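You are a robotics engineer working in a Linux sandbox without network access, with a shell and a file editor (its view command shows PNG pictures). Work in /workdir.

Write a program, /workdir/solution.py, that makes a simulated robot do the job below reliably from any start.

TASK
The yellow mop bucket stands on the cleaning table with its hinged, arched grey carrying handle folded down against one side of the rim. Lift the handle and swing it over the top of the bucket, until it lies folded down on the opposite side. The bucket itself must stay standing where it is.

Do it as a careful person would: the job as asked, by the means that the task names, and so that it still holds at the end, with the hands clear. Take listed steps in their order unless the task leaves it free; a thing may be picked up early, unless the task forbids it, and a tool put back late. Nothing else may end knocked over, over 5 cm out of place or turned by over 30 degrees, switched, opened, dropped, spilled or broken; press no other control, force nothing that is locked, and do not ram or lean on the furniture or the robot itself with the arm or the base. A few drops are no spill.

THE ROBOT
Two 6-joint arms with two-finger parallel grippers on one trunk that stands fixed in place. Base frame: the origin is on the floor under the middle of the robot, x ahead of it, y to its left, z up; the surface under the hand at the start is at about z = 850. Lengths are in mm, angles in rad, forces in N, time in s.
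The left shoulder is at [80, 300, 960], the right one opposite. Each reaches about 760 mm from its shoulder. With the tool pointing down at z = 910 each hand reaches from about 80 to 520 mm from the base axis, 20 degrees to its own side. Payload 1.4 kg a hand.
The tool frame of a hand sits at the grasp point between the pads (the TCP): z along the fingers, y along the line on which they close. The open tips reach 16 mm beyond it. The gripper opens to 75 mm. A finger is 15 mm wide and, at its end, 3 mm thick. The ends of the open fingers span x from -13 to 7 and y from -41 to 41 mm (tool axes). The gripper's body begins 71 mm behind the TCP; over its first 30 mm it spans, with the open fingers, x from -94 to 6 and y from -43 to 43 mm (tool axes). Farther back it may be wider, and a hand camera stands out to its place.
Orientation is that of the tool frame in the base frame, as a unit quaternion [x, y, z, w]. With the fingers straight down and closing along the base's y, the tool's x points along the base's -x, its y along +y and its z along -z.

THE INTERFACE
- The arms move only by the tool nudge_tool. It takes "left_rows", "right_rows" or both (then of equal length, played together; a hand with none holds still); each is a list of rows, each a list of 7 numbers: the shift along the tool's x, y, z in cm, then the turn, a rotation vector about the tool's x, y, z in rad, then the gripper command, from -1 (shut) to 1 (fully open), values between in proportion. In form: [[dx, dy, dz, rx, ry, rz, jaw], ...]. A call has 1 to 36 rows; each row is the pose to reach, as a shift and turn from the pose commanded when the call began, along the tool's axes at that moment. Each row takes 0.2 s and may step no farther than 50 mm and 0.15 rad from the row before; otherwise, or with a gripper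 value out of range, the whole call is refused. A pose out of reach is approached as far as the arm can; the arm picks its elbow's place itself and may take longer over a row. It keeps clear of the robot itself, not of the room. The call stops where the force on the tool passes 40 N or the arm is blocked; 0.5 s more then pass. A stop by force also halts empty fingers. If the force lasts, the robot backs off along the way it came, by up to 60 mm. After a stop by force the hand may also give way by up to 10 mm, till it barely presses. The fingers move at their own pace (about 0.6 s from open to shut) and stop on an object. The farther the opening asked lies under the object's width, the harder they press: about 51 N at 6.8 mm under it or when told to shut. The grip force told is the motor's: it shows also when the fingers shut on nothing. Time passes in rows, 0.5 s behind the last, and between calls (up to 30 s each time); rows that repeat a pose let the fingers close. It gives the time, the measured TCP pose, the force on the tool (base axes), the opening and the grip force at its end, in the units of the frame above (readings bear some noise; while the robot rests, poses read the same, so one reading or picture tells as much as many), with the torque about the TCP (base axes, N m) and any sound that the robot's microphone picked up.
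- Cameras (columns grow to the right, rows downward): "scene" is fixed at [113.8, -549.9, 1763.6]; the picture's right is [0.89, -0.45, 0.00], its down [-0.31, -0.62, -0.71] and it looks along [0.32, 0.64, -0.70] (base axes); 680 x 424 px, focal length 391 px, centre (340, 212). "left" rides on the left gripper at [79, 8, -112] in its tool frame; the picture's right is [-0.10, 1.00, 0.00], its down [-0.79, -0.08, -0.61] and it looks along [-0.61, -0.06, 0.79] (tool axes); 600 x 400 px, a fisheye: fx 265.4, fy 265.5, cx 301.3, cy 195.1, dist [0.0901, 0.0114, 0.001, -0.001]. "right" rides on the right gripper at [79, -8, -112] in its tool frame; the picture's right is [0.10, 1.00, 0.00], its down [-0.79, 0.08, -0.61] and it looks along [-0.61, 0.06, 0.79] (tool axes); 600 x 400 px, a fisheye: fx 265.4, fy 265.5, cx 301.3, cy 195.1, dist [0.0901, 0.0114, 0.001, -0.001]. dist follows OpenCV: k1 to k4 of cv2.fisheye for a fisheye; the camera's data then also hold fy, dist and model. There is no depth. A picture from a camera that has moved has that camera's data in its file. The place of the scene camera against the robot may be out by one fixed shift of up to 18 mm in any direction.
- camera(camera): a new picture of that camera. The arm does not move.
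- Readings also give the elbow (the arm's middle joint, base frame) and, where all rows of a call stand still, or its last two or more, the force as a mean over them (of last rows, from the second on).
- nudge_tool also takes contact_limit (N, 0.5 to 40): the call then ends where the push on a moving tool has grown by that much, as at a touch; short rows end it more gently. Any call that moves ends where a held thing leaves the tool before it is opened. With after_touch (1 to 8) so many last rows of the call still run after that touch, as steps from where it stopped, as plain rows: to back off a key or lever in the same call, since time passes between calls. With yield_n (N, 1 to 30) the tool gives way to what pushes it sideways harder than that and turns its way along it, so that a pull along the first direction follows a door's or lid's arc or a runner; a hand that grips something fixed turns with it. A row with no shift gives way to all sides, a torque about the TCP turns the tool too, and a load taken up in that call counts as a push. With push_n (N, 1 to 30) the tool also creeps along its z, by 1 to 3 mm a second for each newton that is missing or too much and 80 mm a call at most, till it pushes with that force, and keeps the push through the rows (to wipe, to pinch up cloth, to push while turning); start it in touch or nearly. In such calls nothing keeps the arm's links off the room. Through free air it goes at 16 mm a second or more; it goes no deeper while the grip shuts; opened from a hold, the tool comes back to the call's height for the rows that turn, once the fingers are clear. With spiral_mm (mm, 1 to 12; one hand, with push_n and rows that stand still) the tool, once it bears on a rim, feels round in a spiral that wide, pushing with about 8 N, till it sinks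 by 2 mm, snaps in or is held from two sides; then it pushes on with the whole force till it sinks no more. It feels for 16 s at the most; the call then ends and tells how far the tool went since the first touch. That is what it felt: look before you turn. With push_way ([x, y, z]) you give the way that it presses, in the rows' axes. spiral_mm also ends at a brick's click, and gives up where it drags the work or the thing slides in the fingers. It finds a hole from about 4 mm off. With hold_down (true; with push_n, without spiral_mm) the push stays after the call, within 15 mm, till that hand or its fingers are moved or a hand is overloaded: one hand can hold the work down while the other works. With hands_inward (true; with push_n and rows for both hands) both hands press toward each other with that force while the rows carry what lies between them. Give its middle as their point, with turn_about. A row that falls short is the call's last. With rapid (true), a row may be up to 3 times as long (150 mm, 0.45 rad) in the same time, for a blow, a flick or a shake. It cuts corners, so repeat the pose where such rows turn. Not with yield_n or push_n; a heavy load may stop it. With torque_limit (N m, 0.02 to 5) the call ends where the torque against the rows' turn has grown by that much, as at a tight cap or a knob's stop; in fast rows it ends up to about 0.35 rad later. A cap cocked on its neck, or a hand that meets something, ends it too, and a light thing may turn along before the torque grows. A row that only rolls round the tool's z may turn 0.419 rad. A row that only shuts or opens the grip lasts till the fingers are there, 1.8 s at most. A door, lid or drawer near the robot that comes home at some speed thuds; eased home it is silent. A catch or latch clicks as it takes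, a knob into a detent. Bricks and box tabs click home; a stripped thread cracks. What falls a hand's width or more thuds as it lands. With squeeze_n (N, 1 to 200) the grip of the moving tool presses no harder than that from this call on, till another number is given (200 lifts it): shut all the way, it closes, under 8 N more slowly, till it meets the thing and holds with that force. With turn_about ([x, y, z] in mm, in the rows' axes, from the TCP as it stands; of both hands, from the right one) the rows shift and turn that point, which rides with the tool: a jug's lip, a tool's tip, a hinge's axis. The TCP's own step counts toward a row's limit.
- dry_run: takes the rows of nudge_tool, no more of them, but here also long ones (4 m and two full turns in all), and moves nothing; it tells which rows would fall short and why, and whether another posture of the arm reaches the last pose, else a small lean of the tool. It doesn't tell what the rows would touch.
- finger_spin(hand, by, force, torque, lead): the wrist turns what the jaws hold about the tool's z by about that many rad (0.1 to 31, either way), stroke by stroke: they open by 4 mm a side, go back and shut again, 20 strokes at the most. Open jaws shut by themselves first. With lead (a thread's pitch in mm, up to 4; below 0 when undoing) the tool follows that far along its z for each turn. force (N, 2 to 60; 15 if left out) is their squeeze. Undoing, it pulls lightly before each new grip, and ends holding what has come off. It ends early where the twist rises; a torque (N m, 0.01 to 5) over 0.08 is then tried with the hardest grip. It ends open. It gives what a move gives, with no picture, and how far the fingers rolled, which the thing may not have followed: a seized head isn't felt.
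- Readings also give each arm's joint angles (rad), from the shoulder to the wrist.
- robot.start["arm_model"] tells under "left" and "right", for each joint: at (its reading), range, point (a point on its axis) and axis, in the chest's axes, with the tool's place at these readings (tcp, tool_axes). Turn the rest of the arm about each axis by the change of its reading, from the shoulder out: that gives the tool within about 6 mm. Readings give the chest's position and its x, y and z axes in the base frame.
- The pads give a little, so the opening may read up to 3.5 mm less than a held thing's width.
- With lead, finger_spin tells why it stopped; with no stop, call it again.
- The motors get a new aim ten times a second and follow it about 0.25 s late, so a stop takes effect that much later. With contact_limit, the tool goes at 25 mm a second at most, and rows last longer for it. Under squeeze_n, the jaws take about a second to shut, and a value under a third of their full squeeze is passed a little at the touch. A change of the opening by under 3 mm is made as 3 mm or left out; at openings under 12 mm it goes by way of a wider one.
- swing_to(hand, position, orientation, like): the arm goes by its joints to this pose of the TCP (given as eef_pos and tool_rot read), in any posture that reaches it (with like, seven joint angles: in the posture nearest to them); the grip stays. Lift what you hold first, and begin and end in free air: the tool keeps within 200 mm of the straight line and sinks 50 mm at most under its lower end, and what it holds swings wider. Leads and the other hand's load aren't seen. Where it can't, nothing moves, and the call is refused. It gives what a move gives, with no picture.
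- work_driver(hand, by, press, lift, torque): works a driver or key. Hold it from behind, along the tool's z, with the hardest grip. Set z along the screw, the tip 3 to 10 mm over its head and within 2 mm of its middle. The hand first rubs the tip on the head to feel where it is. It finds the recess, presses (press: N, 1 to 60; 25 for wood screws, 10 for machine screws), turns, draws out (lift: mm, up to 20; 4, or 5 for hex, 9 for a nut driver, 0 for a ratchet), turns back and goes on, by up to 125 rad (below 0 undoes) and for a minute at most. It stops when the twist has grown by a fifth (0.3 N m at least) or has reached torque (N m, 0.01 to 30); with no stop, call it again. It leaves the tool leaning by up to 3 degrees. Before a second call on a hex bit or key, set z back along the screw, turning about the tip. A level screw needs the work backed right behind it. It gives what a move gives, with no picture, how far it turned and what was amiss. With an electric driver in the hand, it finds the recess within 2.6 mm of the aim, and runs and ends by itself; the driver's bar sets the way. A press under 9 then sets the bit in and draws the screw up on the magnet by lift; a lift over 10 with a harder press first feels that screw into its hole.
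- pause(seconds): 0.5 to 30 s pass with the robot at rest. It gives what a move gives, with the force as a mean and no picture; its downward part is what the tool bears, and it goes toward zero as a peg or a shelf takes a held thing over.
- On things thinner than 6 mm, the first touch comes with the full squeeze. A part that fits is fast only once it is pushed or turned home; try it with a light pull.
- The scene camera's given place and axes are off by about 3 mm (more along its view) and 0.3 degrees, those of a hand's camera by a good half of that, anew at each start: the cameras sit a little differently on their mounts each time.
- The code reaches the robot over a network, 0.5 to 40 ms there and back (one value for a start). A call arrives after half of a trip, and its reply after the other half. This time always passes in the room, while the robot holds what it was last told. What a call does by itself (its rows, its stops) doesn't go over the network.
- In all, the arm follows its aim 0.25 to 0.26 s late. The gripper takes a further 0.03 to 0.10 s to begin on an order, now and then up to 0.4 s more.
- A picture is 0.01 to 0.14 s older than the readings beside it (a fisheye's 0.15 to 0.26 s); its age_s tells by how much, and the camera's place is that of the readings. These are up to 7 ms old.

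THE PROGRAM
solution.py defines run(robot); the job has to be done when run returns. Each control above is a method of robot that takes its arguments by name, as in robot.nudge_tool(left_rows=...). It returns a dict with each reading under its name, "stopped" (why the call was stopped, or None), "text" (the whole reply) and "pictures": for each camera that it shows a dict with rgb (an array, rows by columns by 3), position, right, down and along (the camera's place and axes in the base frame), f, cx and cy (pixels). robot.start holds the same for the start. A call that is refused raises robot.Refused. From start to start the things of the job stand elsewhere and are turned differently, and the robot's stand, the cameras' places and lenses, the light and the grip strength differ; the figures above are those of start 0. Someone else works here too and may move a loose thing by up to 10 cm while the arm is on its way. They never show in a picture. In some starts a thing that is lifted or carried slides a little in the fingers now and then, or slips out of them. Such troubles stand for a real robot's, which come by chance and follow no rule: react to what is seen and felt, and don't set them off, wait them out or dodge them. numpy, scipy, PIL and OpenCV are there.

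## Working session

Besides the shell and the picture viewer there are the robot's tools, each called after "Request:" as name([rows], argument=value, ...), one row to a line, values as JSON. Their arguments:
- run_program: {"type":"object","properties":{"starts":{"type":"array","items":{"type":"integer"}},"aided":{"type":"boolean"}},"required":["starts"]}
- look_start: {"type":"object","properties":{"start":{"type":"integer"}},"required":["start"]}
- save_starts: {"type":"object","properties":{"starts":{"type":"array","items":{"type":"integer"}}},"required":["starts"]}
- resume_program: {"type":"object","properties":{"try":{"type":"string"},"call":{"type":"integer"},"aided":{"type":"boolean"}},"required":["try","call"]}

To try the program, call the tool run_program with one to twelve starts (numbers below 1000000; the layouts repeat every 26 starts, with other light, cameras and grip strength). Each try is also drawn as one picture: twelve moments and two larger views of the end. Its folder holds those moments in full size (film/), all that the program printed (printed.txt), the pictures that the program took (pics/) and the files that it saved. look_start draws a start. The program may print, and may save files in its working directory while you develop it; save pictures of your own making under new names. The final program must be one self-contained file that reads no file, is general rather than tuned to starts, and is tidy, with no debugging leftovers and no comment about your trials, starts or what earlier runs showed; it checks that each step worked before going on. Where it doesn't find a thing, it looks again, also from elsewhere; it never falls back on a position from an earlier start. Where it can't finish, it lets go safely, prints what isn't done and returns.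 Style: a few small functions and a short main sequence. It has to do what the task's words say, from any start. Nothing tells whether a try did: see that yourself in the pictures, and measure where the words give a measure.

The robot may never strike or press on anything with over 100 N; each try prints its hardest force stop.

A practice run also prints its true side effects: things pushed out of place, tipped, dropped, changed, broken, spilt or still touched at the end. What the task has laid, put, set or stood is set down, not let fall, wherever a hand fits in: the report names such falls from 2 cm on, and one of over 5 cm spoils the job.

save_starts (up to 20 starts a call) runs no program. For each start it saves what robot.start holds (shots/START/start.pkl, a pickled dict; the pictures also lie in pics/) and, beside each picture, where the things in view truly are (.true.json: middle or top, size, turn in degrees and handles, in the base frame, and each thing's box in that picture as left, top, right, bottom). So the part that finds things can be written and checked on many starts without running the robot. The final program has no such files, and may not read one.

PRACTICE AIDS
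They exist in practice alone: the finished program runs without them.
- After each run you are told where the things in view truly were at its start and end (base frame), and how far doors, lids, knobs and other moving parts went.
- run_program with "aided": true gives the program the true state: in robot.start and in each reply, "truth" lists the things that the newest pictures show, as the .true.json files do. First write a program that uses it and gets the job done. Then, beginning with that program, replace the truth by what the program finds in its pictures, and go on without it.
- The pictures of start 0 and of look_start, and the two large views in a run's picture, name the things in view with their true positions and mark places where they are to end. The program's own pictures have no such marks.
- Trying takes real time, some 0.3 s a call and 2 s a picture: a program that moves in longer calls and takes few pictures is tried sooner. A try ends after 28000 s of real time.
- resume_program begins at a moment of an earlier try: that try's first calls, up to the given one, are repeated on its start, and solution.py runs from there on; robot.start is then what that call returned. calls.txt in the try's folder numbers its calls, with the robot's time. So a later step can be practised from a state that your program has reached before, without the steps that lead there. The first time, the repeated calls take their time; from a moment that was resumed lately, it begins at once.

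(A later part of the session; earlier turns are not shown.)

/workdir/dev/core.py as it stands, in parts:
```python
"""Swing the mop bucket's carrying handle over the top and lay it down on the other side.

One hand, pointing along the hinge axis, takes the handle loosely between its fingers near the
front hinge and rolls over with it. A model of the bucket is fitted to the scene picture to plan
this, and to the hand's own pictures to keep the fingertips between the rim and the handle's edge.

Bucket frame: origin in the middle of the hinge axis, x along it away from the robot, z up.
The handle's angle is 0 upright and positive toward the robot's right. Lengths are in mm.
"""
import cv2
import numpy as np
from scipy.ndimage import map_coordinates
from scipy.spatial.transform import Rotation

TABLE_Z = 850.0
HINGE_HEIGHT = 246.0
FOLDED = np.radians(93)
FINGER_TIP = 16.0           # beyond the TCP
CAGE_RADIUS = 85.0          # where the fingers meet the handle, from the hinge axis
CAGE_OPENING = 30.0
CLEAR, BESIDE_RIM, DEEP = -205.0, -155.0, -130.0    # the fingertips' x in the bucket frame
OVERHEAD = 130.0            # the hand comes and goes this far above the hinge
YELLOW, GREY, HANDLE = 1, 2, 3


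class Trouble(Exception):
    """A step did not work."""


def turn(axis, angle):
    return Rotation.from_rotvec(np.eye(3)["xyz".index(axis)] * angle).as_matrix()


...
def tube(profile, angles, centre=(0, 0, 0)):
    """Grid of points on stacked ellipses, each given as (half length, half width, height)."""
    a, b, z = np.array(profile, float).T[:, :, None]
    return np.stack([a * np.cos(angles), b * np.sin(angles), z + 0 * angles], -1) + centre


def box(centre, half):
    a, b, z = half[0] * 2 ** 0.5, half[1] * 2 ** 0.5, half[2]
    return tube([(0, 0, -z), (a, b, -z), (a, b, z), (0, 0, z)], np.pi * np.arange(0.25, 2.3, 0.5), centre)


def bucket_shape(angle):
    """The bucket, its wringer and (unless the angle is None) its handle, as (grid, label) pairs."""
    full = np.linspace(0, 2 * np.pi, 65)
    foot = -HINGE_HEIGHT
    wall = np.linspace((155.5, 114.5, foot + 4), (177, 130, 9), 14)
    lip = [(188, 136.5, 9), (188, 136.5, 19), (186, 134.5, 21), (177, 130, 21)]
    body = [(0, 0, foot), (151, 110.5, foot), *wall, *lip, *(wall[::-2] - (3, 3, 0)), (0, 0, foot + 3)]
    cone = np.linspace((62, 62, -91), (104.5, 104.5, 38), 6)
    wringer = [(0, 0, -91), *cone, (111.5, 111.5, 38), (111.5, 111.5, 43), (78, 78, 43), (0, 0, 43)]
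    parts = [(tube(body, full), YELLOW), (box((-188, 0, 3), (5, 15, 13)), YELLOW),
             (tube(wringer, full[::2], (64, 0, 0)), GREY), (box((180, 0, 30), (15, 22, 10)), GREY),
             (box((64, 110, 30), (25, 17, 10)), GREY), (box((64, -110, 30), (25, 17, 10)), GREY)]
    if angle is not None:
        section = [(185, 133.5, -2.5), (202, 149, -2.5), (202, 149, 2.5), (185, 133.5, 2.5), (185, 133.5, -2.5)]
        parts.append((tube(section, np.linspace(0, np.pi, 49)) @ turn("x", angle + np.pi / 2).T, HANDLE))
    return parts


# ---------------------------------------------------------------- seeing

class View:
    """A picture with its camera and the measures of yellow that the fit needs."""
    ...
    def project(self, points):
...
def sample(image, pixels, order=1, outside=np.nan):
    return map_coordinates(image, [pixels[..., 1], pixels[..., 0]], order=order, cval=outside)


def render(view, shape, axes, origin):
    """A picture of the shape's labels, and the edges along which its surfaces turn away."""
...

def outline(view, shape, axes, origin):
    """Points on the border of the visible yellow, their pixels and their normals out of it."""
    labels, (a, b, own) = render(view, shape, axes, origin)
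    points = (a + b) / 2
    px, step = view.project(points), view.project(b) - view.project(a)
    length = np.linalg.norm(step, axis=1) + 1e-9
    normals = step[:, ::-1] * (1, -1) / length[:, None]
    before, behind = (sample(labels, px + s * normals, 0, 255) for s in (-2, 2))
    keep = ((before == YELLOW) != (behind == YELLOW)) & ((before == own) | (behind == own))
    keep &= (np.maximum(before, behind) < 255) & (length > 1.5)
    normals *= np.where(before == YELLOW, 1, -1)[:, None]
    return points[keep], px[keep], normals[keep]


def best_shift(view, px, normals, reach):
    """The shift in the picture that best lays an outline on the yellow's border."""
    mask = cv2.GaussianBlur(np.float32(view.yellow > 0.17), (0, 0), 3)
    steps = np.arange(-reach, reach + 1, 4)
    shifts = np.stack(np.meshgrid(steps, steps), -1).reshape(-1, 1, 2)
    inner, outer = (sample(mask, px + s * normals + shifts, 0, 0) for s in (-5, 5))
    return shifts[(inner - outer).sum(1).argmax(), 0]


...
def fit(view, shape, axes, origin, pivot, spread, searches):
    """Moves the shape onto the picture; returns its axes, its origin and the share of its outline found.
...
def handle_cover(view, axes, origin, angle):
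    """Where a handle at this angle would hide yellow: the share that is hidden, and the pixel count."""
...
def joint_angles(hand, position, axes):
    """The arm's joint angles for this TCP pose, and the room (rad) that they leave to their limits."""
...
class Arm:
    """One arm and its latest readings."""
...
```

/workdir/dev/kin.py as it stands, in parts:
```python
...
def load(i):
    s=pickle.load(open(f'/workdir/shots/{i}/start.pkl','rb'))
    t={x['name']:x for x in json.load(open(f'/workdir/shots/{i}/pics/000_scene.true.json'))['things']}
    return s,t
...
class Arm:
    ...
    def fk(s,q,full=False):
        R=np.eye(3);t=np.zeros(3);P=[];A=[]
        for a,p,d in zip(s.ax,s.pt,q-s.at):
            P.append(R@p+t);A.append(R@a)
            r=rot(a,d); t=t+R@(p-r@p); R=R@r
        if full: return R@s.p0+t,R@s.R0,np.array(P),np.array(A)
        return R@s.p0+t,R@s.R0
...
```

View /tmp/m.png

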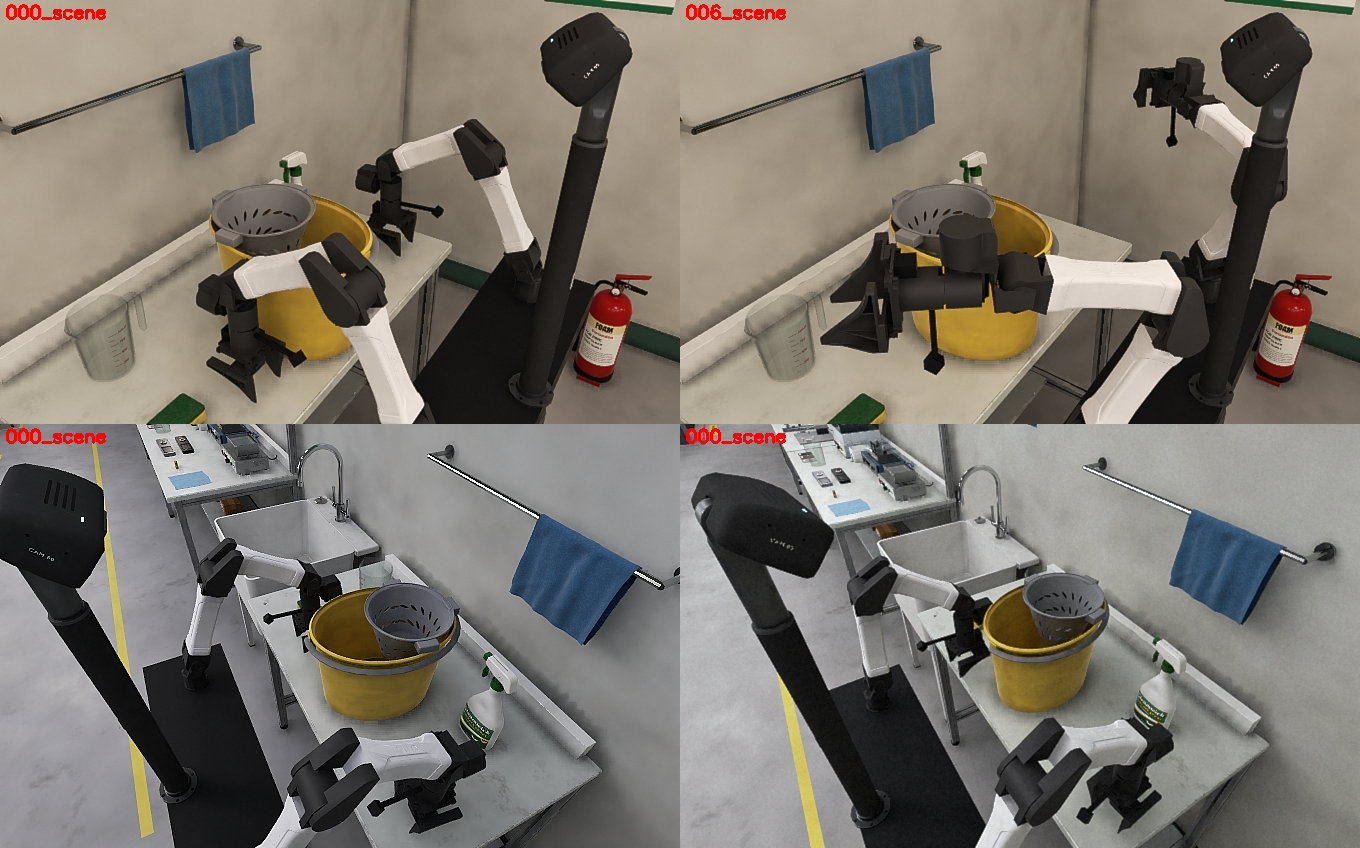

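```bash
cd /workdir/dev && cat kin.py | head -60 && python3 - <<'E'
import kin, numpy as np
s,t=kin.load(0)
for k,v in t.items(): print(k,v)
print(s['arm_model']['left'])
E
```

```text
import pickle, json, numpy as np
from scipy.spatial.transform import Rotation as Rot
from scipy.optimize import least_squares
def load(i):
    s=pickle.load(open(f'/workdir/shots/{i}/start.pkl','rb'))
    t={x['name']:x for x in json.load(open(f'/workdir/shots/{i}/pics/000_scene.true.json'))['things']}
    return s,t
def rot(ax,a):
    x,y,z=ax;K=np.array([[0,-z,y],[z,0,-x],[-y,x,0]])
    return np.eye(3)+np.sin(a)*K+(1-np.cos(a))*K@K
class Arm:
    def __init__(s,start,hand):
        m=start['arm_model'][hand]; s.idx=[0,1,3,4,5,6]
        c=np.array(start['chest position'])
        s.at=np.array(m['at'])[s.idx]; s.ax=np.array(m['axis'])[s.idx]; s.ax/=np.linalg.norm(s.ax,axis=1)[:,None]
        s.pt=np.array(m['point'])[s.idx]+c; s.rng=np.array(m['range'])[s.idx]
        s.p0=np.array(m['tcp'])+c; s.R0=Rot.from_matrix(np.array(m['tool_axes']).T).as_matrix()
    def fk(s,q,full=False):
        R=np.eye(3);t=np.zeros(3);P=[];A=[]
        for a,p,d in zip(s.ax,s.pt,q-s.at):
            P.append(R@p+t);A.append(R@a)
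            r=rot(a,d); t=t+R@(p-r@p); R=R@r
        if full: return R@s.p0+t,R@s.R0,np.array(P),np.array(A)
        return R@s.p0+t,R@s.R0
    def ik(s,p,R,q0=None,n=60):
        q=(s.at if q0 is None else q0).copy()
        for _ in range(n):
            pp,RR,P,A=s.fk(q,True)
            e=np.r_[p-pp,200*Rot.from_matrix(R@RR.T).as_rotvec()]
            if np.linalg.norm(e)<.05: break
            J=np.vstack([np.cross(A,pp-P).T,200*A.T])
            dq=np.linalg.solve(J.T@J+25*np.eye(6),J.T@e)
            dq*=min(1,.3/np.abs(dq).max())
            q=np.clip(q+dq,s.rng[:,0],s.rng[:,1])
        return q,np.linalg.norm(e)
    def margin(s,q): return np.minimum(q-s.rng[:,0],s.rng[:,1]-q)
def tool(head,pitch,roll):
    """heading from +x to +y, pitch down, roll about tool z (0: camera underneath), degrees"""
    h,p,r=np.radians([head,pitch,roll])
    z=np.array([np.cos(h)*np.cos(p),np.sin(h)*np.cos(p),-np.sin(p)])
    y=np.array([-np.sin(h),np.cos(h),0])
    x=np.cross(y,z)
    R=np.c_[x,y,z]
    return R@rot([0,0,1],r)
if __name__=='__main__':
    np.set_printoptions(precision=2,suppress=True,linewidth=150)
    s,t=load(0)
    print(tool(0,0,0)); print(tool(0,90,0))
    for h in ['left','right']:
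        a=Arm(s,h); print(a.R0)
        q=a.at.copy(); q[3]-=np.pi/2; print(a.fk(q))

def aik(hand,p,R):
    """analytic IK with nominal dimensions. returns q(6), margins(6) (reach margin in rad of elbow), points"""
    sg=1 if hand=='left' else -1
    x,y,z=R.T
    W=p-166*z-44.7*x
    d=W-np.array([60,300*sg,0]); h=np.arctan2(d[1],d[0])
    e=np.array([np.cos(h),np.sin(h),0]); n=np.array([-np.sin(h),np.cos(h),0])
    yaw=np.arcsin(np.clip(z@n,-1,1)); pit=np.arctan2(-z[2],z@e)
mop bucket handle {'name': 'mop bucket handle', 'centre': [513.0, -37.0, 1091.0], 'handles': [[502.0, -86.0, 1089.0]], 'moves': 'turns', 'axis': [0.98, -0.21, 0.0], 'pivot': [532.0, 54.0, 1096.0], 'now': 93.0, 'shut_open': [93.0, -93.0], 'box': [304, 191, 461, 252]}
sponge {'name': 'sponge', 'centre': [490.0, 450.0, 866.0], 'corners': [[460.0, 495.0, 853.0], [460.0, 405.0, 879.0], [520.0, 405.0, 853.0], [520.0, 495.0, 853.0]], 'top_z': 882.0, 'box': [297, 176, 301, 185]}
mop bucket {'name': 'mop bucket', 'centre': [532.0, 54.0, 995.0], 'size': [376.0, 273.0, 290.0], 'yaw': -12.0, 'tilt': 0, 'foot_top_z': [850.0, 1140.0], 'box': [308, 155, 460, 297]}
spray bottle {'name': 'spray bottle', 'centre': [690.0, -200.0, 985.0], 'size': [111.0, 58.0, 270.0], 'yaw': -90.0, 'tilt': 0, 'foot_top_z': [850.0, 1120.0], 'box': [459, 228, 518, 327]}
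water jug {'name': 'water jug', 'centre': [730.0, 400.0, 922.0], 'size': [173.0, 120.0, 145.0], 'yaw': -90.0, 'tilt': 0, 'foot_top_z': [850.0, 995.0], 'handles': [[730.0, 320.0, 930.0]], 'box': [359, 133, 393, 165]}
spray bottle trigger {'name': 'spray bottle trigger', 'centre': [690.0, -163.0, 1075.0], 'handles': [[690.0, -156.0, 1070.0]], 'moves': 'turns', 'axis': [-1.0, 0.0, 0.0], 'pivot': [690.0, -167.0, 1098.0], 'now': -0.0, 'shut_open': [0.0, 20.0], 'box': [482, 242, 490, 253]}
{'at': [0.00471, 0.46443, 0.0, 1.62368, 1.05924, 1.56347, -0.00419], 'range': [[-2.58309, 3.01942], [-1.53589, 2.05949], [0.0, 0.0], [0.03491, 3.05433], [-1.53589, 1.53589], [0.03491, 3.10669], [-2.05949, 2.05949]], 'point': [[60.0, 300.0, -40.9], [80.0, 299.9, 0.0], [80.0, 299.9, 0.0], [198.3, 299.3, 236.0], [440.9, 298.2, 167.0], [479.9, 298.0, 92.8], [440.2, 298.0, 57.7]], 'axis': [[0.0, 0.0, -1.0], [0.0047, 1.0, 0.0], [0.0, 0.0, 0.0], [0.0047, 1.0, 0.0], [0.0047, 1.0, 0.0], [1.0, -0.0047, -0.0058], [0.0059, 0.0074, 1.0]], 'slides': [False, False, False, False, False, False, False], 'tcp': [395.5, 297.4, -73.0], 'tool_axes': [[-0.9999, 0.0088, 0.0058], [0.0088, 0.9999, -0.0074], [-0.0059, -0.0074, -1.0]]}
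```

```bash
cd /workdir/dev && cat > occl.py <<'E'
import kin, numpy as np
from core import *
np.set_printoptions(precision=2,suppress=True,linewidth=200)
L=[kin.load(i) for i in range(26)]
def caps(a,q):
    p,R,P,A=a.fk(q,True)
    return [(P[1],P[2],40),(P[2],P[3],40),(P[3],P[4],45),(P[4],p-R[:,2]*166,45),(p-R[:,2]*166-44*R[:,0],p-R[:,2]*60-44*R[:,0],52),(p-R[:,2]*60-30*R[:,0],p,25),(p-R[:,2]*112,p-R[:,2]*112+R[:,0]*79,15)]
def segdist(p0,p1,a,b):
    s=np.linspace(0,1,12)[:,None]; C=a+(b-a)*s
    d=p1-p0; t=np.clip(((C[:,None]-p0)*d).sum(-1)/(d*d).sum(-1),0,1)
    return np.linalg.norm(p0+t[...,None]*d-C[:,None],axis=-1).min(0)
def hidden(qs):
    out=[]
    for s,t in L:
        h=t['mop bucket handle']; Rb=turn('z',np.arctan2(h['axis'][1],h['axis'][0]))
        pts=tube([(187,137,15),(170,125,-100),(155,115,-246)],np.linspace(0,6.2,30)).reshape(-1,3)@Rb.T+h['pivot']
        c=np.array(s['pictures']['scene']['position']); hid=np.zeros(len(pts),bool)
        for hand in qs:
            for a,b,r in caps(kin.Arm(s,hand),qs[hand]): hid|=segdist(c,pts,a,b)<r
        out.append(hid.mean())
    return np.array(out)
def park(hand,head,reach,z,pitch):
    m=1 if hand=='left' else -1; H=turn('z',head*m)
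    return H@(reach,0,0)+(60,300*m,z),H@turn('y',np.pi/2+pitch)
if __name__=='__main__':
  idx=[0,1,3,4,5,6]
  print('start',hidden({h:kin.Arm(L[0][0],h).at for h in('left','right')}))
  for c in [(.7,380,1250,0),(.7,250,1050,.4),(.7,280,1020,.3),(1.0,280,1020,.3),(.4,280,1020,.3),(1.0,300,1050,0),(1.3,300,1000,.3),(0.8,220,980,.7),(0.8,200,1000,.6),(1.5,220,980,.7)]:
    qs={h:joint_angles(h,*park(h,*c))[0][idx] for h in('left','right')}
    x=hidden(qs); print(c,qs['left'],round(joint_angles('left',*park('left',*c))[1],2),'max %.2f mean %.3f'%(x.max(),x.mean()),np.nonzero(x>.05)[0], kin.Arm(L[0][0],'left').fk(qs['left'],True)[2][2].round())
E
python3 occl.py
```

```text
start [0.   0.   0.   0.28 0.   0.06 0.01 0.01 0.   0.   0.13 0.03 0.1  0.2  0.   0.04 0.29 0.09 0.53 0.04 0.   0.14 0.   0.22 0.   0.  ]
(0.7, 380, 1250, 0) [-0.7  -0.44  1.86  0.15  1.57 -0.  ] 1.09 max 0.61 mean 0.053 [ 3  6 10 12 16 17 18] [ -11.  240. 1198.]
(0.7, 250, 1050, 0.4) [-0.7  -0.95  2.48  0.45  1.57 -0.  ] 0.57 max 0.17 mean 0.006 [18] [ -89.  174. 1113.]
(0.7, 280, 1020, 0.3) [-0.7  -0.91  2.67  0.11  1.57  0.  ] 0.38 max 0.09 mean 0.003 [18] [ -84.  179. 1122.]
(1.0, 280, 1020, 0.3) [-1.   -0.91  2.67  0.11  1.57  0.  ] 0.38 max 0.04 mean 0.002 [] [ -42.  142. 1122.]
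(0.4, 280, 1020, 0.3) [-0.4  -0.91  2.67  0.11  1.57  0.  ] 0.38 max 0.16 mean 0.006 [18] [-113.  227. 1122.]
(1.0, 300, 1050, 0) [-1.   -0.93  2.83 -0.33  1.57  0.  ] 0.22 max 0.01 mean 0.000 [] [ -43.  139. 1118.]
(1.3, 300, 1000, 0.3) [-1.3  -0.78  2.73 -0.07  1.57  0.  ] 0.32 max 0.00 mean 0.000 [] [  16.  140. 1147.]
(0.8, 220, 980, 0.7) [-0.8  -0.88  2.53  0.62  1.57  0.  ] 0.52 max 0.08 mean 0.003 [18] [ -68.  168. 1128.]
(0.8, 200, 1000, 0.6) [-0.8  -1.06  2.53  0.7   1.57  0.  ] 0.47 max 0.07 mean 0.003 [18] [ -87.  149. 1088.]
(1.5, 220, 980, 0.7) [-1.5  -0.88  2.53  0.62  1.57 -0.  ] 0.52 max 0.00 mean 0.000 [] [  47.  117. 1128.]
```

```bash
cd /workdir/dev && cp core.py core_old.py && python3 - <<'E'
s=open('core_old.py').read()
head_end=s.index("class Trouble")
head='''"""Swing the mop bucket's carrying handle over the top and lay it down on the other side.

One hand, pointing along the hinge axis, takes the handle loosely between its fingers near the
front hinge and rolls over with it. A model of the bucket is fitted to the scene picture to plan
this, and to the hand's own pictures to keep the fingertips between the rim and the handle's edge.

Bucket frame: origin in the middle of the hinge axis, x along it away from the robot, z up.
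The handle's angle is 0 upright and positive toward the robot's right. Lengths are in mm.
"""
import cv2
import numpy as np
from scipy.ndimage import map_coordinates
from scipy.spatial.transform import Rotation

TABLE_Z = 850.0
HINGE_HEIGHT = 246.0
FOLDED = np.radians(93)
FINGER_TIP = np.array([6.0, 0.0, 15.0])     # in the tool frame
CAGE_RADIUS = 80.0          # of the fingertips, from the hinge axis
CAGE_OPENING = 30.0
CAGE_PLAY = np.radians(8)   # the handle leans this far from the middle onto the lower finger
CLEAR, BESIDE_RIM, DEEP = -210.0, -158.0, -132.0    # the fingertips' x in the bucket frame
OVERHEAD = 130.0            # the hand comes and goes this far above the hinge
GOOD_FIT = 0.55             # the share of the model's outline that a picture has to show
YELLOW, GREY, HANDLE = 1, 2, 3


'''
s=head+s[head_end:]
a=s.index("def bucket_shape"); b=s.index("# ---------------------------------------------------------------- seeing")
s=s[:a]+'''def bucket_shape(angle):
    """The bucket, its wringer and (unless the angle is None) its handle, as (grid, label) pairs."""
    full = np.linspace(0, 2 * np.pi, 65)
    foot = -HINGE_HEIGHT
    wall = np.linspace((154.8, 114.4, foot + 4), (176.4, 129.5, 9.3), 14)
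    lip = [(186.8, 136.5, 9.3), (186.8, 136.5, 18.5), (183.6, 133.3, 21.6), (176.4, 129.5, 21.6)]
    body = [(0, 0, foot), (151.2, 110.8, foot), *wall, *lip, *(wall[::-2] - (3, 3, 0)), (0, 0, foot + 3)]
    cone = np.linspace((61, 61, -91), (103.3, 103.3, 38), 6)
    wringer = [(0, 0, -91), *cone, (111, 111, 38), (111, 111, 43), (78, 78, 43), (0, 0, 43)]
    parts = [(tube(body, full), YELLOW), (box((-183.6, 0, 1.2), (6, 16.3, 15.9)), YELLOW),
             (tube(wringer, full[::2], (63, 0, 0)), GREY), (box((180, 0, 30), (15, 22, 10)), GREY)]
    parts += [(box((62.5, y, 31.6), (25.8, 17, 10)), GREY) for y in (109.6, -109.6)]
    if angle is not None:
        band = [(193.7 + 9.8 * np.cos(a), 140.8 + 9.8 * np.cos(a), 4.3 * np.sin(a)) for a in full[::8]]
        parts.append((tube(band, full / 2) @ turn("x", angle + np.pi / 2).T, HANDLE))
    return parts


'''+s[b:]
a=s.index("def outline"); b=s.index("def best_shift")
s=s[:a]+'''def outline(view, shape, axes, origin):
    """Points on the border of the visible yellow, their pixels and their normals out of it."""
    labels, (a, b, own) = render(view, shape, axes, origin)
    step = view.project(b) - view.project(a)
    length = np.linalg.norm(step, axis=1) + 1e-9
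    edge, part = np.nonzero(np.arange(8) < np.ceil((length[:, None] - 1.5) / 8))
    along = (part + 0.5) / np.bincount(edge)[edge]
    points, own = a[edge] + along[:, None] * (b - a)[edge], own[edge]
    px, normals = view.project(points), (step[:, ::-1] * (1, -1) / length[:, None])[edge]
    before, behind = (sample(labels, px + s * normals, 0, 255) for s in (-2, 2))
    keep = ((before == YELLOW) != (behind == YELLOW)) & ((before == own) | (behind == own))
    keep &= np.maximum(before, behind) < 255
    normals *= np.where(before == YELLOW, 1, -1)[:, None]
    return points[keep], px[keep], normals[keep]


'''+s[b:]
open('core.py','w').write(s)
E
cat > replay.py <<'E'
import sys,pickle,glob,time
from core import *
np.set_printoptions(precision=1,suppress=True,linewidth=220)
def frames(f):
    log=pickle.load(open(f+'/log.pkl','rb')); tr={}
    for k,r in enumerate(log):
        for x in r.get('truth',[]) or []: tr[x['name']]=x
        if 'clock' in r: last=r
        if k:
            for n,c in r.get('pictures',{}).items():
                if n!='scene':
                    R=Rotation.from_quat(last[n+'_tool_rot']).as_matrix(); h=tr.get('mop bucket handle')
                    yield k,c,np.array(last[n+'_eef_pos'])+R@FINGER_TIP,R,h
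def clear(t):
    g=np.array([t[0]/186.8**2,t[1]/136.5**2]); k=np.hypot(t[0]/186.8,t[1]/136.5)
    return (k-1)*k/np.linalg.norm(g)
if __name__=='__main__':
  for f in sys.argv[1:]:
    print(f); first=True; prev={}
    for k,c,tip,R,h in frames(f):
        A=turn('z',np.arctan2(h['axis'][1],h['axis'][0])); o=np.array(h['pivot']); v=View(c); th=np.radians(h['now']); out=''
        for sp in [(.03,4),(.05,8)]:
            if first: a,oo,sh=fit(v,bucket_shape(th),A,o,tip,(.06,)*3+(12,)*3,(72,24))
            else:
                dR,dt=prev[sp]; a,oo,sh=fit(v,bucket_shape(th),dR@A,tip+dR@(o+dt-tip),tip,(sp[0],)*3+(sp[1],)*3,())
            t=(tip-oo)@a; dt=tip-A@t-o
            if sh>.5 or first: prev[sp]=(a@A.T,dt)
            out+=' | %.2f dt%s rot%s clr %5.1f'%(sh,dt@A,np.degrees(Rotation.from_matrix(a@A.T).as_rotvec()),clear(np.array([t[0],np.hypot(t[1],t[2])])))
        first=False
        print(k,'th %4.0f'%h['now'],'hand %4.0f'%np.degrees(np.arctan2(-t[1],t[2])),len(outline(v,bucket_shape(th),a,oo)[0]),out,[tuple(np.round(handle_cover(v,a,oo,s*FOLDED),2).tolist()) for s in(1,-1)])
E
for r in 005_start0 006_start1 006_start7 006_start21; do python3 replay.py ../runs/$r > /tmp/r_$r.txt & done; wait; cat /tmp/r_*.txt; nproc
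```

```text
../runs/005_start0
8 th   93 hand   34 114  | 0.81 dt[11.4  2.5 -5.2] rot[-1.8  1.6 -0.5] clr  98.4 | 0.81 dt[11.4  2.5 -5.2] rot[-1.8  1.6 -0.5] clr  98.4 [(0.99, 2288.0), (0.13, 1391.0)]
11 th   93 hand   92 153  | 0.87 dt[13.4  2.7 -7.2] rot[-1.6  2.1 -0.5] clr  42.4 | 0.90 dt[13.7  2.2 -7.2] rot[-1.6  2.1 -0.3] clr  42.3 [(1.0, 1891.0), (1.0, 5.0)]
15 th   93 hand   94 139  | 0.85 dt[13.1  3.7 -8.1] rot[-1.6  2.3 -0.9] clr  19.2 | 0.85 dt[12.6  4.3 -8. ] rot[-1.7  2.3 -1.1] clr  19.2 [(0.99, 2648.0), (0.0, 0.0)]
17 th   93 hand   91 130  | 0.78 dt[12.5  4.2 -8.9] rot[-1.7  2.3 -1.3] clr   2.3 | 0.82 dt[11.9  5.2 -8.9] rot[-1.7  2.3 -1.8] clr   2.5 [(0.99, 3517.0), (1.0, 1.0)]
19 th   93 hand   86 128  | 0.77 dt[11.9  4.9 -9.3] rot[-1.6  2.9 -0.8] clr   2.8 | 0.75 dt[11.4  5.5 -9.1] rot[-1.8  2.7 -1.1] clr   2.8 [(1.0, 3494.0), (0.0, 0.0)]
21 th   76 hand   68 156  | 0.69 dt[ 14.    3.2 -10. ] rot[-1.1  3.9 -0.1] clr   4.8 | 0.68 dt[15.7  1.9 -9.7] rot[-1.1  3.9  0.1] clr   5.3 [(0.46, 3019.0), (0.85, 186.0)]
23 th   59 hand   50 93  | 0.89 dt[14.4  2.8 -8.4] rot[-1.6  2.9 -0. ] clr   9.1 | 0.86 dt[15.6  2.2 -8.3] rot[-1.5  2.9 -0.2] clr   9.7 [(0.24, 2282.0), (0.77, 628.0)]
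25 th   30 hand   21 89  | 0.90 dt[12.1  3.1 -9.5] rot[-2.3  2.7 -0.6] clr -10.7 | 0.95 dt[11.3  3.5 -9.6] rot[-2.3  2.7 -0.4] clr -11.1 [(0.16, 3205.0), (0.56, 1404.0)]
27 th    4 hand   -3 87  | 0.95 dt[ 9.9  3.  -9.9] rot[-2.4  3.  -0.2] clr  -7.5 | 0.95 dt[ 9.9  3.  -9.9] rot[-2.4  3.  -0.2] clr  -7.5 [(0.04, 1251.0), (0.0, 0.0)]
30 th  -39 hand  -34 97  | 0.89 dt[ 8.2  3.  -9.5] rot[-3.   2.7 -0.1] clr -15.6 | 0.89 dt[ 8.2  3.  -9.5] rot[-3.   2.7 -0.1] clr -15.6 [(0.26, 437.0), (0.13, 8135.0)]
32 th  -59 hand  -53 95  | 0.86 dt[ 9.   2.9 -8. ] rot[-3.4  3.1  0.4] clr  -5.0 | 0.87 dt[ 9.4  3.  -7.9] rot[-3.4  3.1  0.5] clr  -4.9 [(0.54, 483.0), (0.23, 5374.0)]
34 th  -66 hand  -60 103  | 0.82 dt[ 8.   2.1 -7.9] rot[-3.2  3.2  0.3] clr   2.0 | 0.84 dt[ 6.8  1.6 -8.3] rot[-3.1  3.1  0.1] clr   1.5 [(0.68, 38.0), (0.23, 4170.0)]
36 th  -76 hand  -69 117  | 0.90 dt[10.   2.2 -7.8] rot[-3.4  3.6  0.3] clr   3.4 | 0.93 dt[10.5  2.5 -7.7] rot[-3.4  3.6  0.3] clr   3.6 [(0.84, 219.0), (0.38, 3832.0)]
38 th  -87 hand  -80 121  | 0.87 dt[11.4  4.4 -7.2] rot[-3.5  3.8 -0.3] clr   3.6 | 0.88 dt[11.8  4.9 -7.2] rot[-3.5  3.8 -0.5] clr   3.6 [(0.91, 684.0), (0.8, 3176.0)]
40 th  -93 hand  -86 119  | 0.79 dt[11.7  7.3 -8.4] rot[-3.5  3.9 -2. ] clr  -2.0 | 0.84 dt[12.7  9.5 -8.8] rot[-3.5  4.  -3.5] clr  -2.6 [(0.99, 1134.0), (1.0, 2670.0)]
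43 th  -93 hand  -95 116  | 0.82 dt[11.   7.3 -7.7] rot[-3.3  3.7 -2. ] clr  42.3 | 0.83 dt[11.3  8.1 -7.8] rot[-3.3  3.6 -2.4] clr  42.1 [(1.0, 263.0), (1.0, 1675.0)]
../runs/006_start1
8 th   93 hand   44 115  | 0.76 dt[-16.4   9.   21.4] rot[-1.1 -5.5  1.5] clr  71.4 | 0.76 dt[-16.4   9.   21.4] rot[-1.1 -5.5  1.5] clr  71.4 [(1.0, 3199.0), (0.0, 0.0)]
11 th   93 hand   93 153  | 0.97 dt[-18.1  10.3  21.2] rot[-0.6 -5.   0.7] clr  40.8 | 0.97 dt[-18.7  11.4  21.2] rot[-0.5 -5.   0.3] clr  40.9 [(1.0, 1932.0), (0.0, 0.0)]
14 th   93 hand   92 138  | 0.91 dt[-18.2  11.8  21.4] rot[-0.5 -5.   0.3] clr  18.4 | 0.91 dt[-18.8  12.6  21.5] rot[-0.5 -5.   0. ] clr  18.5 [(1.0, 2679.0), (0.0, 0.0)]
17 th   93 hand   93 138  | 0.88 dt[-17.8  11.2  22.2] rot[-0.4 -5.3  0.5] clr   4.1 | 0.88 dt[-17.6  11.   22.2] rot[-0.4 -5.3  0.6] clr   4.0 [(1.0, 3526.0), (0.0, 0.0)]
19 th   93 hand   85 131  | 0.92 dt[-16.8  10.7  22. ] rot[-0.4 -5.2  0.4] clr   0.1 | 0.93 dt[-16.7  10.6  22. ] rot[-0.4 -5.2  0.5] clr   0.1 [(1.0, 3770.0), (0.0, 0.0)]
21 th   80 hand   72 168  | 0.87 dt[-17.5   9.8  22.2] rot[-0.5 -5.3  1.2] clr   2.8 | 0.87 dt[-17.4   9.8  22.2] rot[-0.5 -5.3  1.2] clr   2.8 [(0.32, 3380.0), (0.0, 0.0)]
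23 th   64 hand   56 113  | 0.94 dt[-17.    9.   22.8] rot[-0.4 -4.7  1.9] clr   2.5 | 0.94 dt[-16.8   8.9  22.9] rot[-0.4 -4.7  1.9] clr   2.6 [(0.09, 3213.0), (0.0, 0.0)]
25 th   34 hand   26 96  | 0.83 dt[-13.7   6.1  23.3] rot[ 1.2 -5.1  0.6] clr  -5.0 | 0.93 dt[-16.8   6.7  23.6] rot[ 1.6 -5.5  1.2] clr  -7.0 [(0.04, 2182.0), (0.0, 0.0)]
27 th    6 hand   -1 115  | 0.83 dt[-13.8   6.   23.7] rot[ 1.7 -4.2  0.5] clr -12.4 | 0.82 dt[-13.9   6.   23.8] rot[ 1.8 -4.2  0.5] clr -12.4 [(0.0, 0.0), (0.03, 668.0)]
30 th  -35 hand  -30 99  | 0.93 dt[-11.2   4.8  23.2] rot[ 2.5 -2.4  0.6] clr  -7.8 | 0.92 dt[-11.    4.9  23.2] rot[ 2.6 -2.3  0.6] clr  -7.7 [(0.0, 0.0), (0.01, 3526.0)]
32 th  -56 hand  -49 137  | 0.87 dt[-9.8  5.9 23.2] rot[ 2.5 -2.4  0.8] clr  -2.4 | 0.85 dt[-9.4  6.  23.1] rot[ 2.5 -2.4  0.9] clr  -2.2 [(0.98, 49.0), (0.22, 3473.0)]
34 th  -61 hand  -54 126  | 0.98 dt[-11.6   5.4  22.6] rot[ 3.2 -2.2  0.5] clr   2.0 | 0.98 dt[-11.9   5.2  22.6] rot[ 3.2 -2.2  0.5] clr   1.9 [(0.94, 195.0), (0.25, 3223.0)]
36 th  -74 hand  -67 144  | 0.98 dt[-13.9   5.2  22.7] rot[ 3.7 -2.5  0.7] clr   0.8 | 0.98 dt[-14.1   5.1  22.7] rot[ 3.7 -2.5  0.7] clr   0.7 [(0.97, 105.0), (0.39, 3526.0)]
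38 th  -86 hand  -79 156  | 0.84 dt[-14.9   5.1  22.8] rot[ 3.6 -2.9  0.9] clr  -0.2 | 0.84 dt[-15.9   4.   22.8] rot[ 3.6 -2.9  1.4] clr  -0.2 [(1.0, 6.0), (0.76, 3983.0)]
40 th  -93 hand  -89 149  | 0.94 dt[-16.3   6.6  22.4] rot[ 3.7 -2.4  0.1] clr  -0.4 | 0.94 dt[-15.8   7.4  22.5] rot[ 3.7 -2.4 -0.4] clr  -0.6 [(1.0, 361.0), (1.0, 3869.0)]
43 th  -93 hand  -93 140  | 0.99 dt[-17.6   7.5  21.7] rot[ 4.2 -1.7 -0.4] clr  39.8 | 0.98 dt[-17.9   6.9  21.7] rot[ 4.2 -1.7 -0.2] clr  39.9 [(1.0, 114.0), (1.0, 1849.0)]
../runs/006_start21
8 th   93 hand   32 118  | 0.86 dt[-8.1 -6.5 10.4] rot[-2.3 -1.3 -0.6] clr  76.9 | 0.86 dt[-8.1 -6.5 10.4] rot[-2.3 -1.3 -0.6] clr  76.9 [(0.98, 2018.0), (0.13, 1854.0)]
11 th   93 hand   91 162  | 0.95 dt[-7.9 -5.7  9. ] rot[-1.9 -1.  -0.7] clr  43.3 | 0.96 dt[-8.1 -5.3  9. ] rot[-1.9 -0.9 -0.8] clr  43.3 [(1.0, 1896.0), (0.0, 0.0)]
15 th   93 hand   94 151  | 0.89 dt[-8.5 -5.8 10.4] rot[-2.  -1.3 -0.9] clr  17.8 | 0.90 dt[-8.9 -5.1 10.4] rot[-2.  -1.3 -1.3] clr  18.0 [(1.0, 2744.0), (0.0, 0.0)]
17 th   93 hand   92 140  | 0.91 dt[-7.6 -4.5 10.2] rot[-1.8 -1.4 -0.8] clr   4.3 | 0.94 dt[-7.9 -4.  10.2] rot[-1.8 -1.4 -1. ] clr   4.4 [(1.0, 3614.0), (0.0, 0.0)]
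19 th   93 hand   86 121  | 0.83 dt[-8.  -3.6 11. ] rot[-2.1 -1.4 -1.3] clr   3.2 | 0.86 dt[-8.4 -2.9 11. ] rot[-2.  -1.3 -1.7] clr   3.4 [(1.0, 3523.0), (0.0, 0.0)]
21 th   77 hand   69 165  | 0.79 dt[-5.1 -5.7 12.9] rot[-2.2 -1.8 -1. ] clr   4.4 | 0.73 dt[-2.6 -7.2 13. ] rot[-2.2 -1.8 -0.9] clr   5.3 [(0.43, 3203.0), (0.0, 0.0)]
23 th   64 hand   55 139  | 0.56 dt[-4.9 -5.1 13. ] rot[-1.8 -1.7 -1.5] clr   4.7 | 0.58 dt[-4.  -5.4 13. ] rot[-1.9 -1.7 -1.8] clr   5.2 [(0.2, 3115.0), (0.0, 0.0)]
25 th   34 hand   27 80  | 0.92 dt[-6.6 -4.2 14.8] rot[-1.  -1.7 -0.8] clr -11.1 | 0.92 dt[-6.9 -4.2 14.8] rot[-1.1 -1.8 -0.8] clr -11.3 [(0.04, 4117.0), (0.0, 0.0)]
27 th    6 hand   -0 92  | 0.97 dt[-7.8 -2.9 16.8] rot[-0.4 -2.4 -0.9] clr -17.8 | 0.97 dt[-7.8 -2.9 16.9] rot[-0.4 -2.4 -0.9] clr -17.8 [(0.04, 2370.0), (1.0, 1.0)]
30 th  -34 hand  -27 78  | 0.96 dt[-7.7 -1.2 16.9] rot[ 0.2 -2.7 -0.9] clr -10.7 | 0.96 dt[-7.7 -1.2 16.9] rot[ 0.2 -2.7 -0.9] clr -10.7 [(0.0, 0.0), (0.01, 3273.0)]
32 th  -57 hand  -52 98  | 0.97 dt[-10.6  -0.9  16.7] rot[ 0.4 -3.  -1.2] clr -10.8 | 0.98 dt[-10.7  -0.9  16.7] rot[ 0.4 -3.  -1.2] clr -10.8 [(0.75, 206.0), (0.19, 4410.0)]
34 th  -62 hand  -54 124  | 0.90 dt[-9.8  0.1 14.7] rot[ 0.8 -1.8 -1.6] clr  -0.9 | 0.90 dt[-9.7  0.2 14.7] rot[ 0.8 -1.8 -1.6] clr  -0.8 [(0.94, 50.0), (0.2, 3485.0)]
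36 th  -70 hand  -63 149  | 0.90 dt[-9.9  1.4 14.6] rot[ 0.7 -2.1 -1.8] clr  -1.9 | 0.90 dt[-9.9  1.5 14.6] rot[ 0.7 -2.1 -1.8] clr  -1.9 [(0.97, 74.0), (0.3, 3526.0)]
38 th  -71 hand  -64 118  | 0.79 dt[-11.3   1.5  13.2] rot[ 0.9 -2.1 -1.9] clr   0.4 | 0.63 dt[-11.5   3.   13.6] rot[ 0.8 -1.4 -3.4] clr  -0.7 [(0.93, 288.0), (0.37, 3415.0)]
40 th  -93 hand  -88 130  | 0.76 dt[-13.5  -0.6  11.5] rot[ 0.8 -1.8 -2.6] clr  -2.9 | 0.76 dt[-13.3   0.1  11.5] rot[ 0.8 -1.8 -3.2] clr  -3.1 [(0.99, 167.0), (1.0, 3635.0)]
45 th  -93 hand  -91 157  | 0.90 dt[-14.3  -0.1  13.3] rot[ 1.4 -3.  -1.8] clr  33.7 | 0.90 dt[-14.4  -0.3  13.3] rot[ 1.4 -3.  -1.7] clr  33.7 [(1.0, 125.0), (1.0, 1941.0)]
../runs/006_start7
8 th   93 hand   29 100  | 0.74 dt[10.4 -7.6 -5. ] rot[3.5 1.3 2. ] clr  99.7 | 0.74 dt[10.4 -7.6 -5. ] rot[3.5 1.3 2. ] clr  99.7 [(0.99, 2018.0), (0.98, 304.0)]
10 th   93 hand   95 119  | 0.91 dt[12.4 -8.7 -4.3] rot[4.3 3.3 2.4] clr  42.7 | 0.92 dt[ 13.8 -10.2  -4.1] rot[4.4 3.5 2.8] clr  43.1 [(1.0, 1439.0), (1.0, 168.0)]
15 th   93 hand   95 124  | 0.98 dt[ 8.8 -5.8 -2.4] rot[4.4 3.2 1.8] clr  16.8 | 0.95 dt[ 8.2 -4.9 -2.3] rot[4.3 3.1 1.5] clr  17.0 [(1.0, 2273.0), (1.0, 78.0)]
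18 th   93 hand   92 127  | 0.98 dt[ 8.4 -4.9 -3.7] rot[4.3 3.2 1.9] clr   1.4 | 0.93 dt[ 8.1 -4.3 -3.6] rot[4.3 3.3 1.5] clr   1.6 [(1.0, 3406.0), (1.0, 43.0)]
20 th   93 hand   92 135  | 0.92 dt[ 7.  -3.6 -2.7] rot[3.9 2.9 0.9] clr   3.7 | 0.93 dt[ 6.4 -2.3 -2.2] rot[3.9 2.8 0. ] clr   4.2 [(0.99, 3115.0), (0.8, 25.0)]
22 th   77 hand   70 114  | 0.93 dt[ 6.7 -2.1 -3.2] rot[4.  3.3 0.7] clr   6.0 | 0.94 dt[ 6.1 -1.7 -3.3] rot[4.  3.2 0.7] clr   5.8 [(0.26, 4181.0), (0.0, 0.0)]
24 th   63 hand   55 80  | 0.85 dt[ 3.6 -1.6 -3.9] rot[4.3 3.  1.3] clr   7.6 | 0.88 dt[ 2.2 -1.1 -4.2] rot[4.3 2.8 1.5] clr   7.1 [(0.02, 3712.0), (0.0, 0.0)]
26 th   39 hand   33 82  | 0.90 dt[ 5.5 -3.1 -4.7] rot[4.3 1.8 0.7] clr  -5.9 | 0.90 dt[ 5.8 -3.3 -4.6] rot[4.4 1.8 0.6] clr  -5.9 [(0.02, 3169.0), (0.0, 0.0)]
28 th    8 hand    5 101  | 0.88 dt[ 5.7 -2.1 -5.5] rot[3.4 1.8 1.6] clr -15.2 | 0.87 dt[ 5.7 -2.1 -5.5] rot[3.4 1.8 1.6] clr -15.2 [(0.69, 768.0), (0.09, 3826.0)]
31 th  -38 hand  -31 96  | 0.91 dt[ 6.7 -5.9 -4.7] rot[4.3 2.1 1.3] clr -17.2 | 0.91 dt[ 6.7 -6.  -4.8] rot[4.3 2.1 1.3] clr -17.2 [(0.85, 551.0), (0.17, 4868.0)]
33 th  -55 hand  -47 98  | 0.86 dt[ 5.8 -6.  -3.8] rot[3.9 2.1 1.2] clr  -4.9 | 0.85 dt[ 5.  -6.4 -3.9] rot[4.  2.1 1.1] clr  -5.3 [(1.0, 3.0), (0.17, 4120.0)]
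35 th  -68 hand  -60 110  | 0.85 dt[ 6.8 -6.4 -3.7] rot[3.8 2.1 1.3] clr   0.7 | 0.85 dt[ 6.2 -6.7 -3.3] rot[4.2 1.7 1.3] clr   0.2 [(1.0, 20.0), (0.27, 3471.0)]
37 th  -76 hand  -68 128  | 0.80 dt[ 5.2 -7.1 -3.8] rot[4.2 2.  1.5] clr  -0.6 | 0.79 dt[ 4.3 -7.7 -3.9] rot[4.2 1.9 1.6] clr  -0.9 [(0.0, 0.0), (0.36, 3697.0)]
39 th  -85 hand  -77 138  | 0.74 dt[ 5.5 -8.  -2.8] rot[4.  2.  2.9] clr  -0.1 | 0.74 dt[ 4.2 -9.2 -2.8] rot[4.  2.  3.4] clr  -0.2 [(0.0, 0.0), (0.66, 3912.0)]
41 th  -93 hand  -92 127  | 0.87 dt[ 5.3 -8.9 -1.7] rot[3.9 1.9 2.8] clr   0.3 | 0.86 dt[ 4.7 -9.6 -1.7] rot[3.9 1.8 3.1] clr   0.3 [(0.0, 0.0), (1.0, 3844.0)]
46 th  -93 hand  -94 148  | 0.87 dt[ 6.  -8.7  0.4] rot[4.2 2.1 2.3] clr  41.2 | 0.88 dt[ 6.1 -8.4  0.4] rot[4.2 2.1 2.2] clr  41.1 [(1.0, 10.0), (1.0, 1952.0)]
2
```

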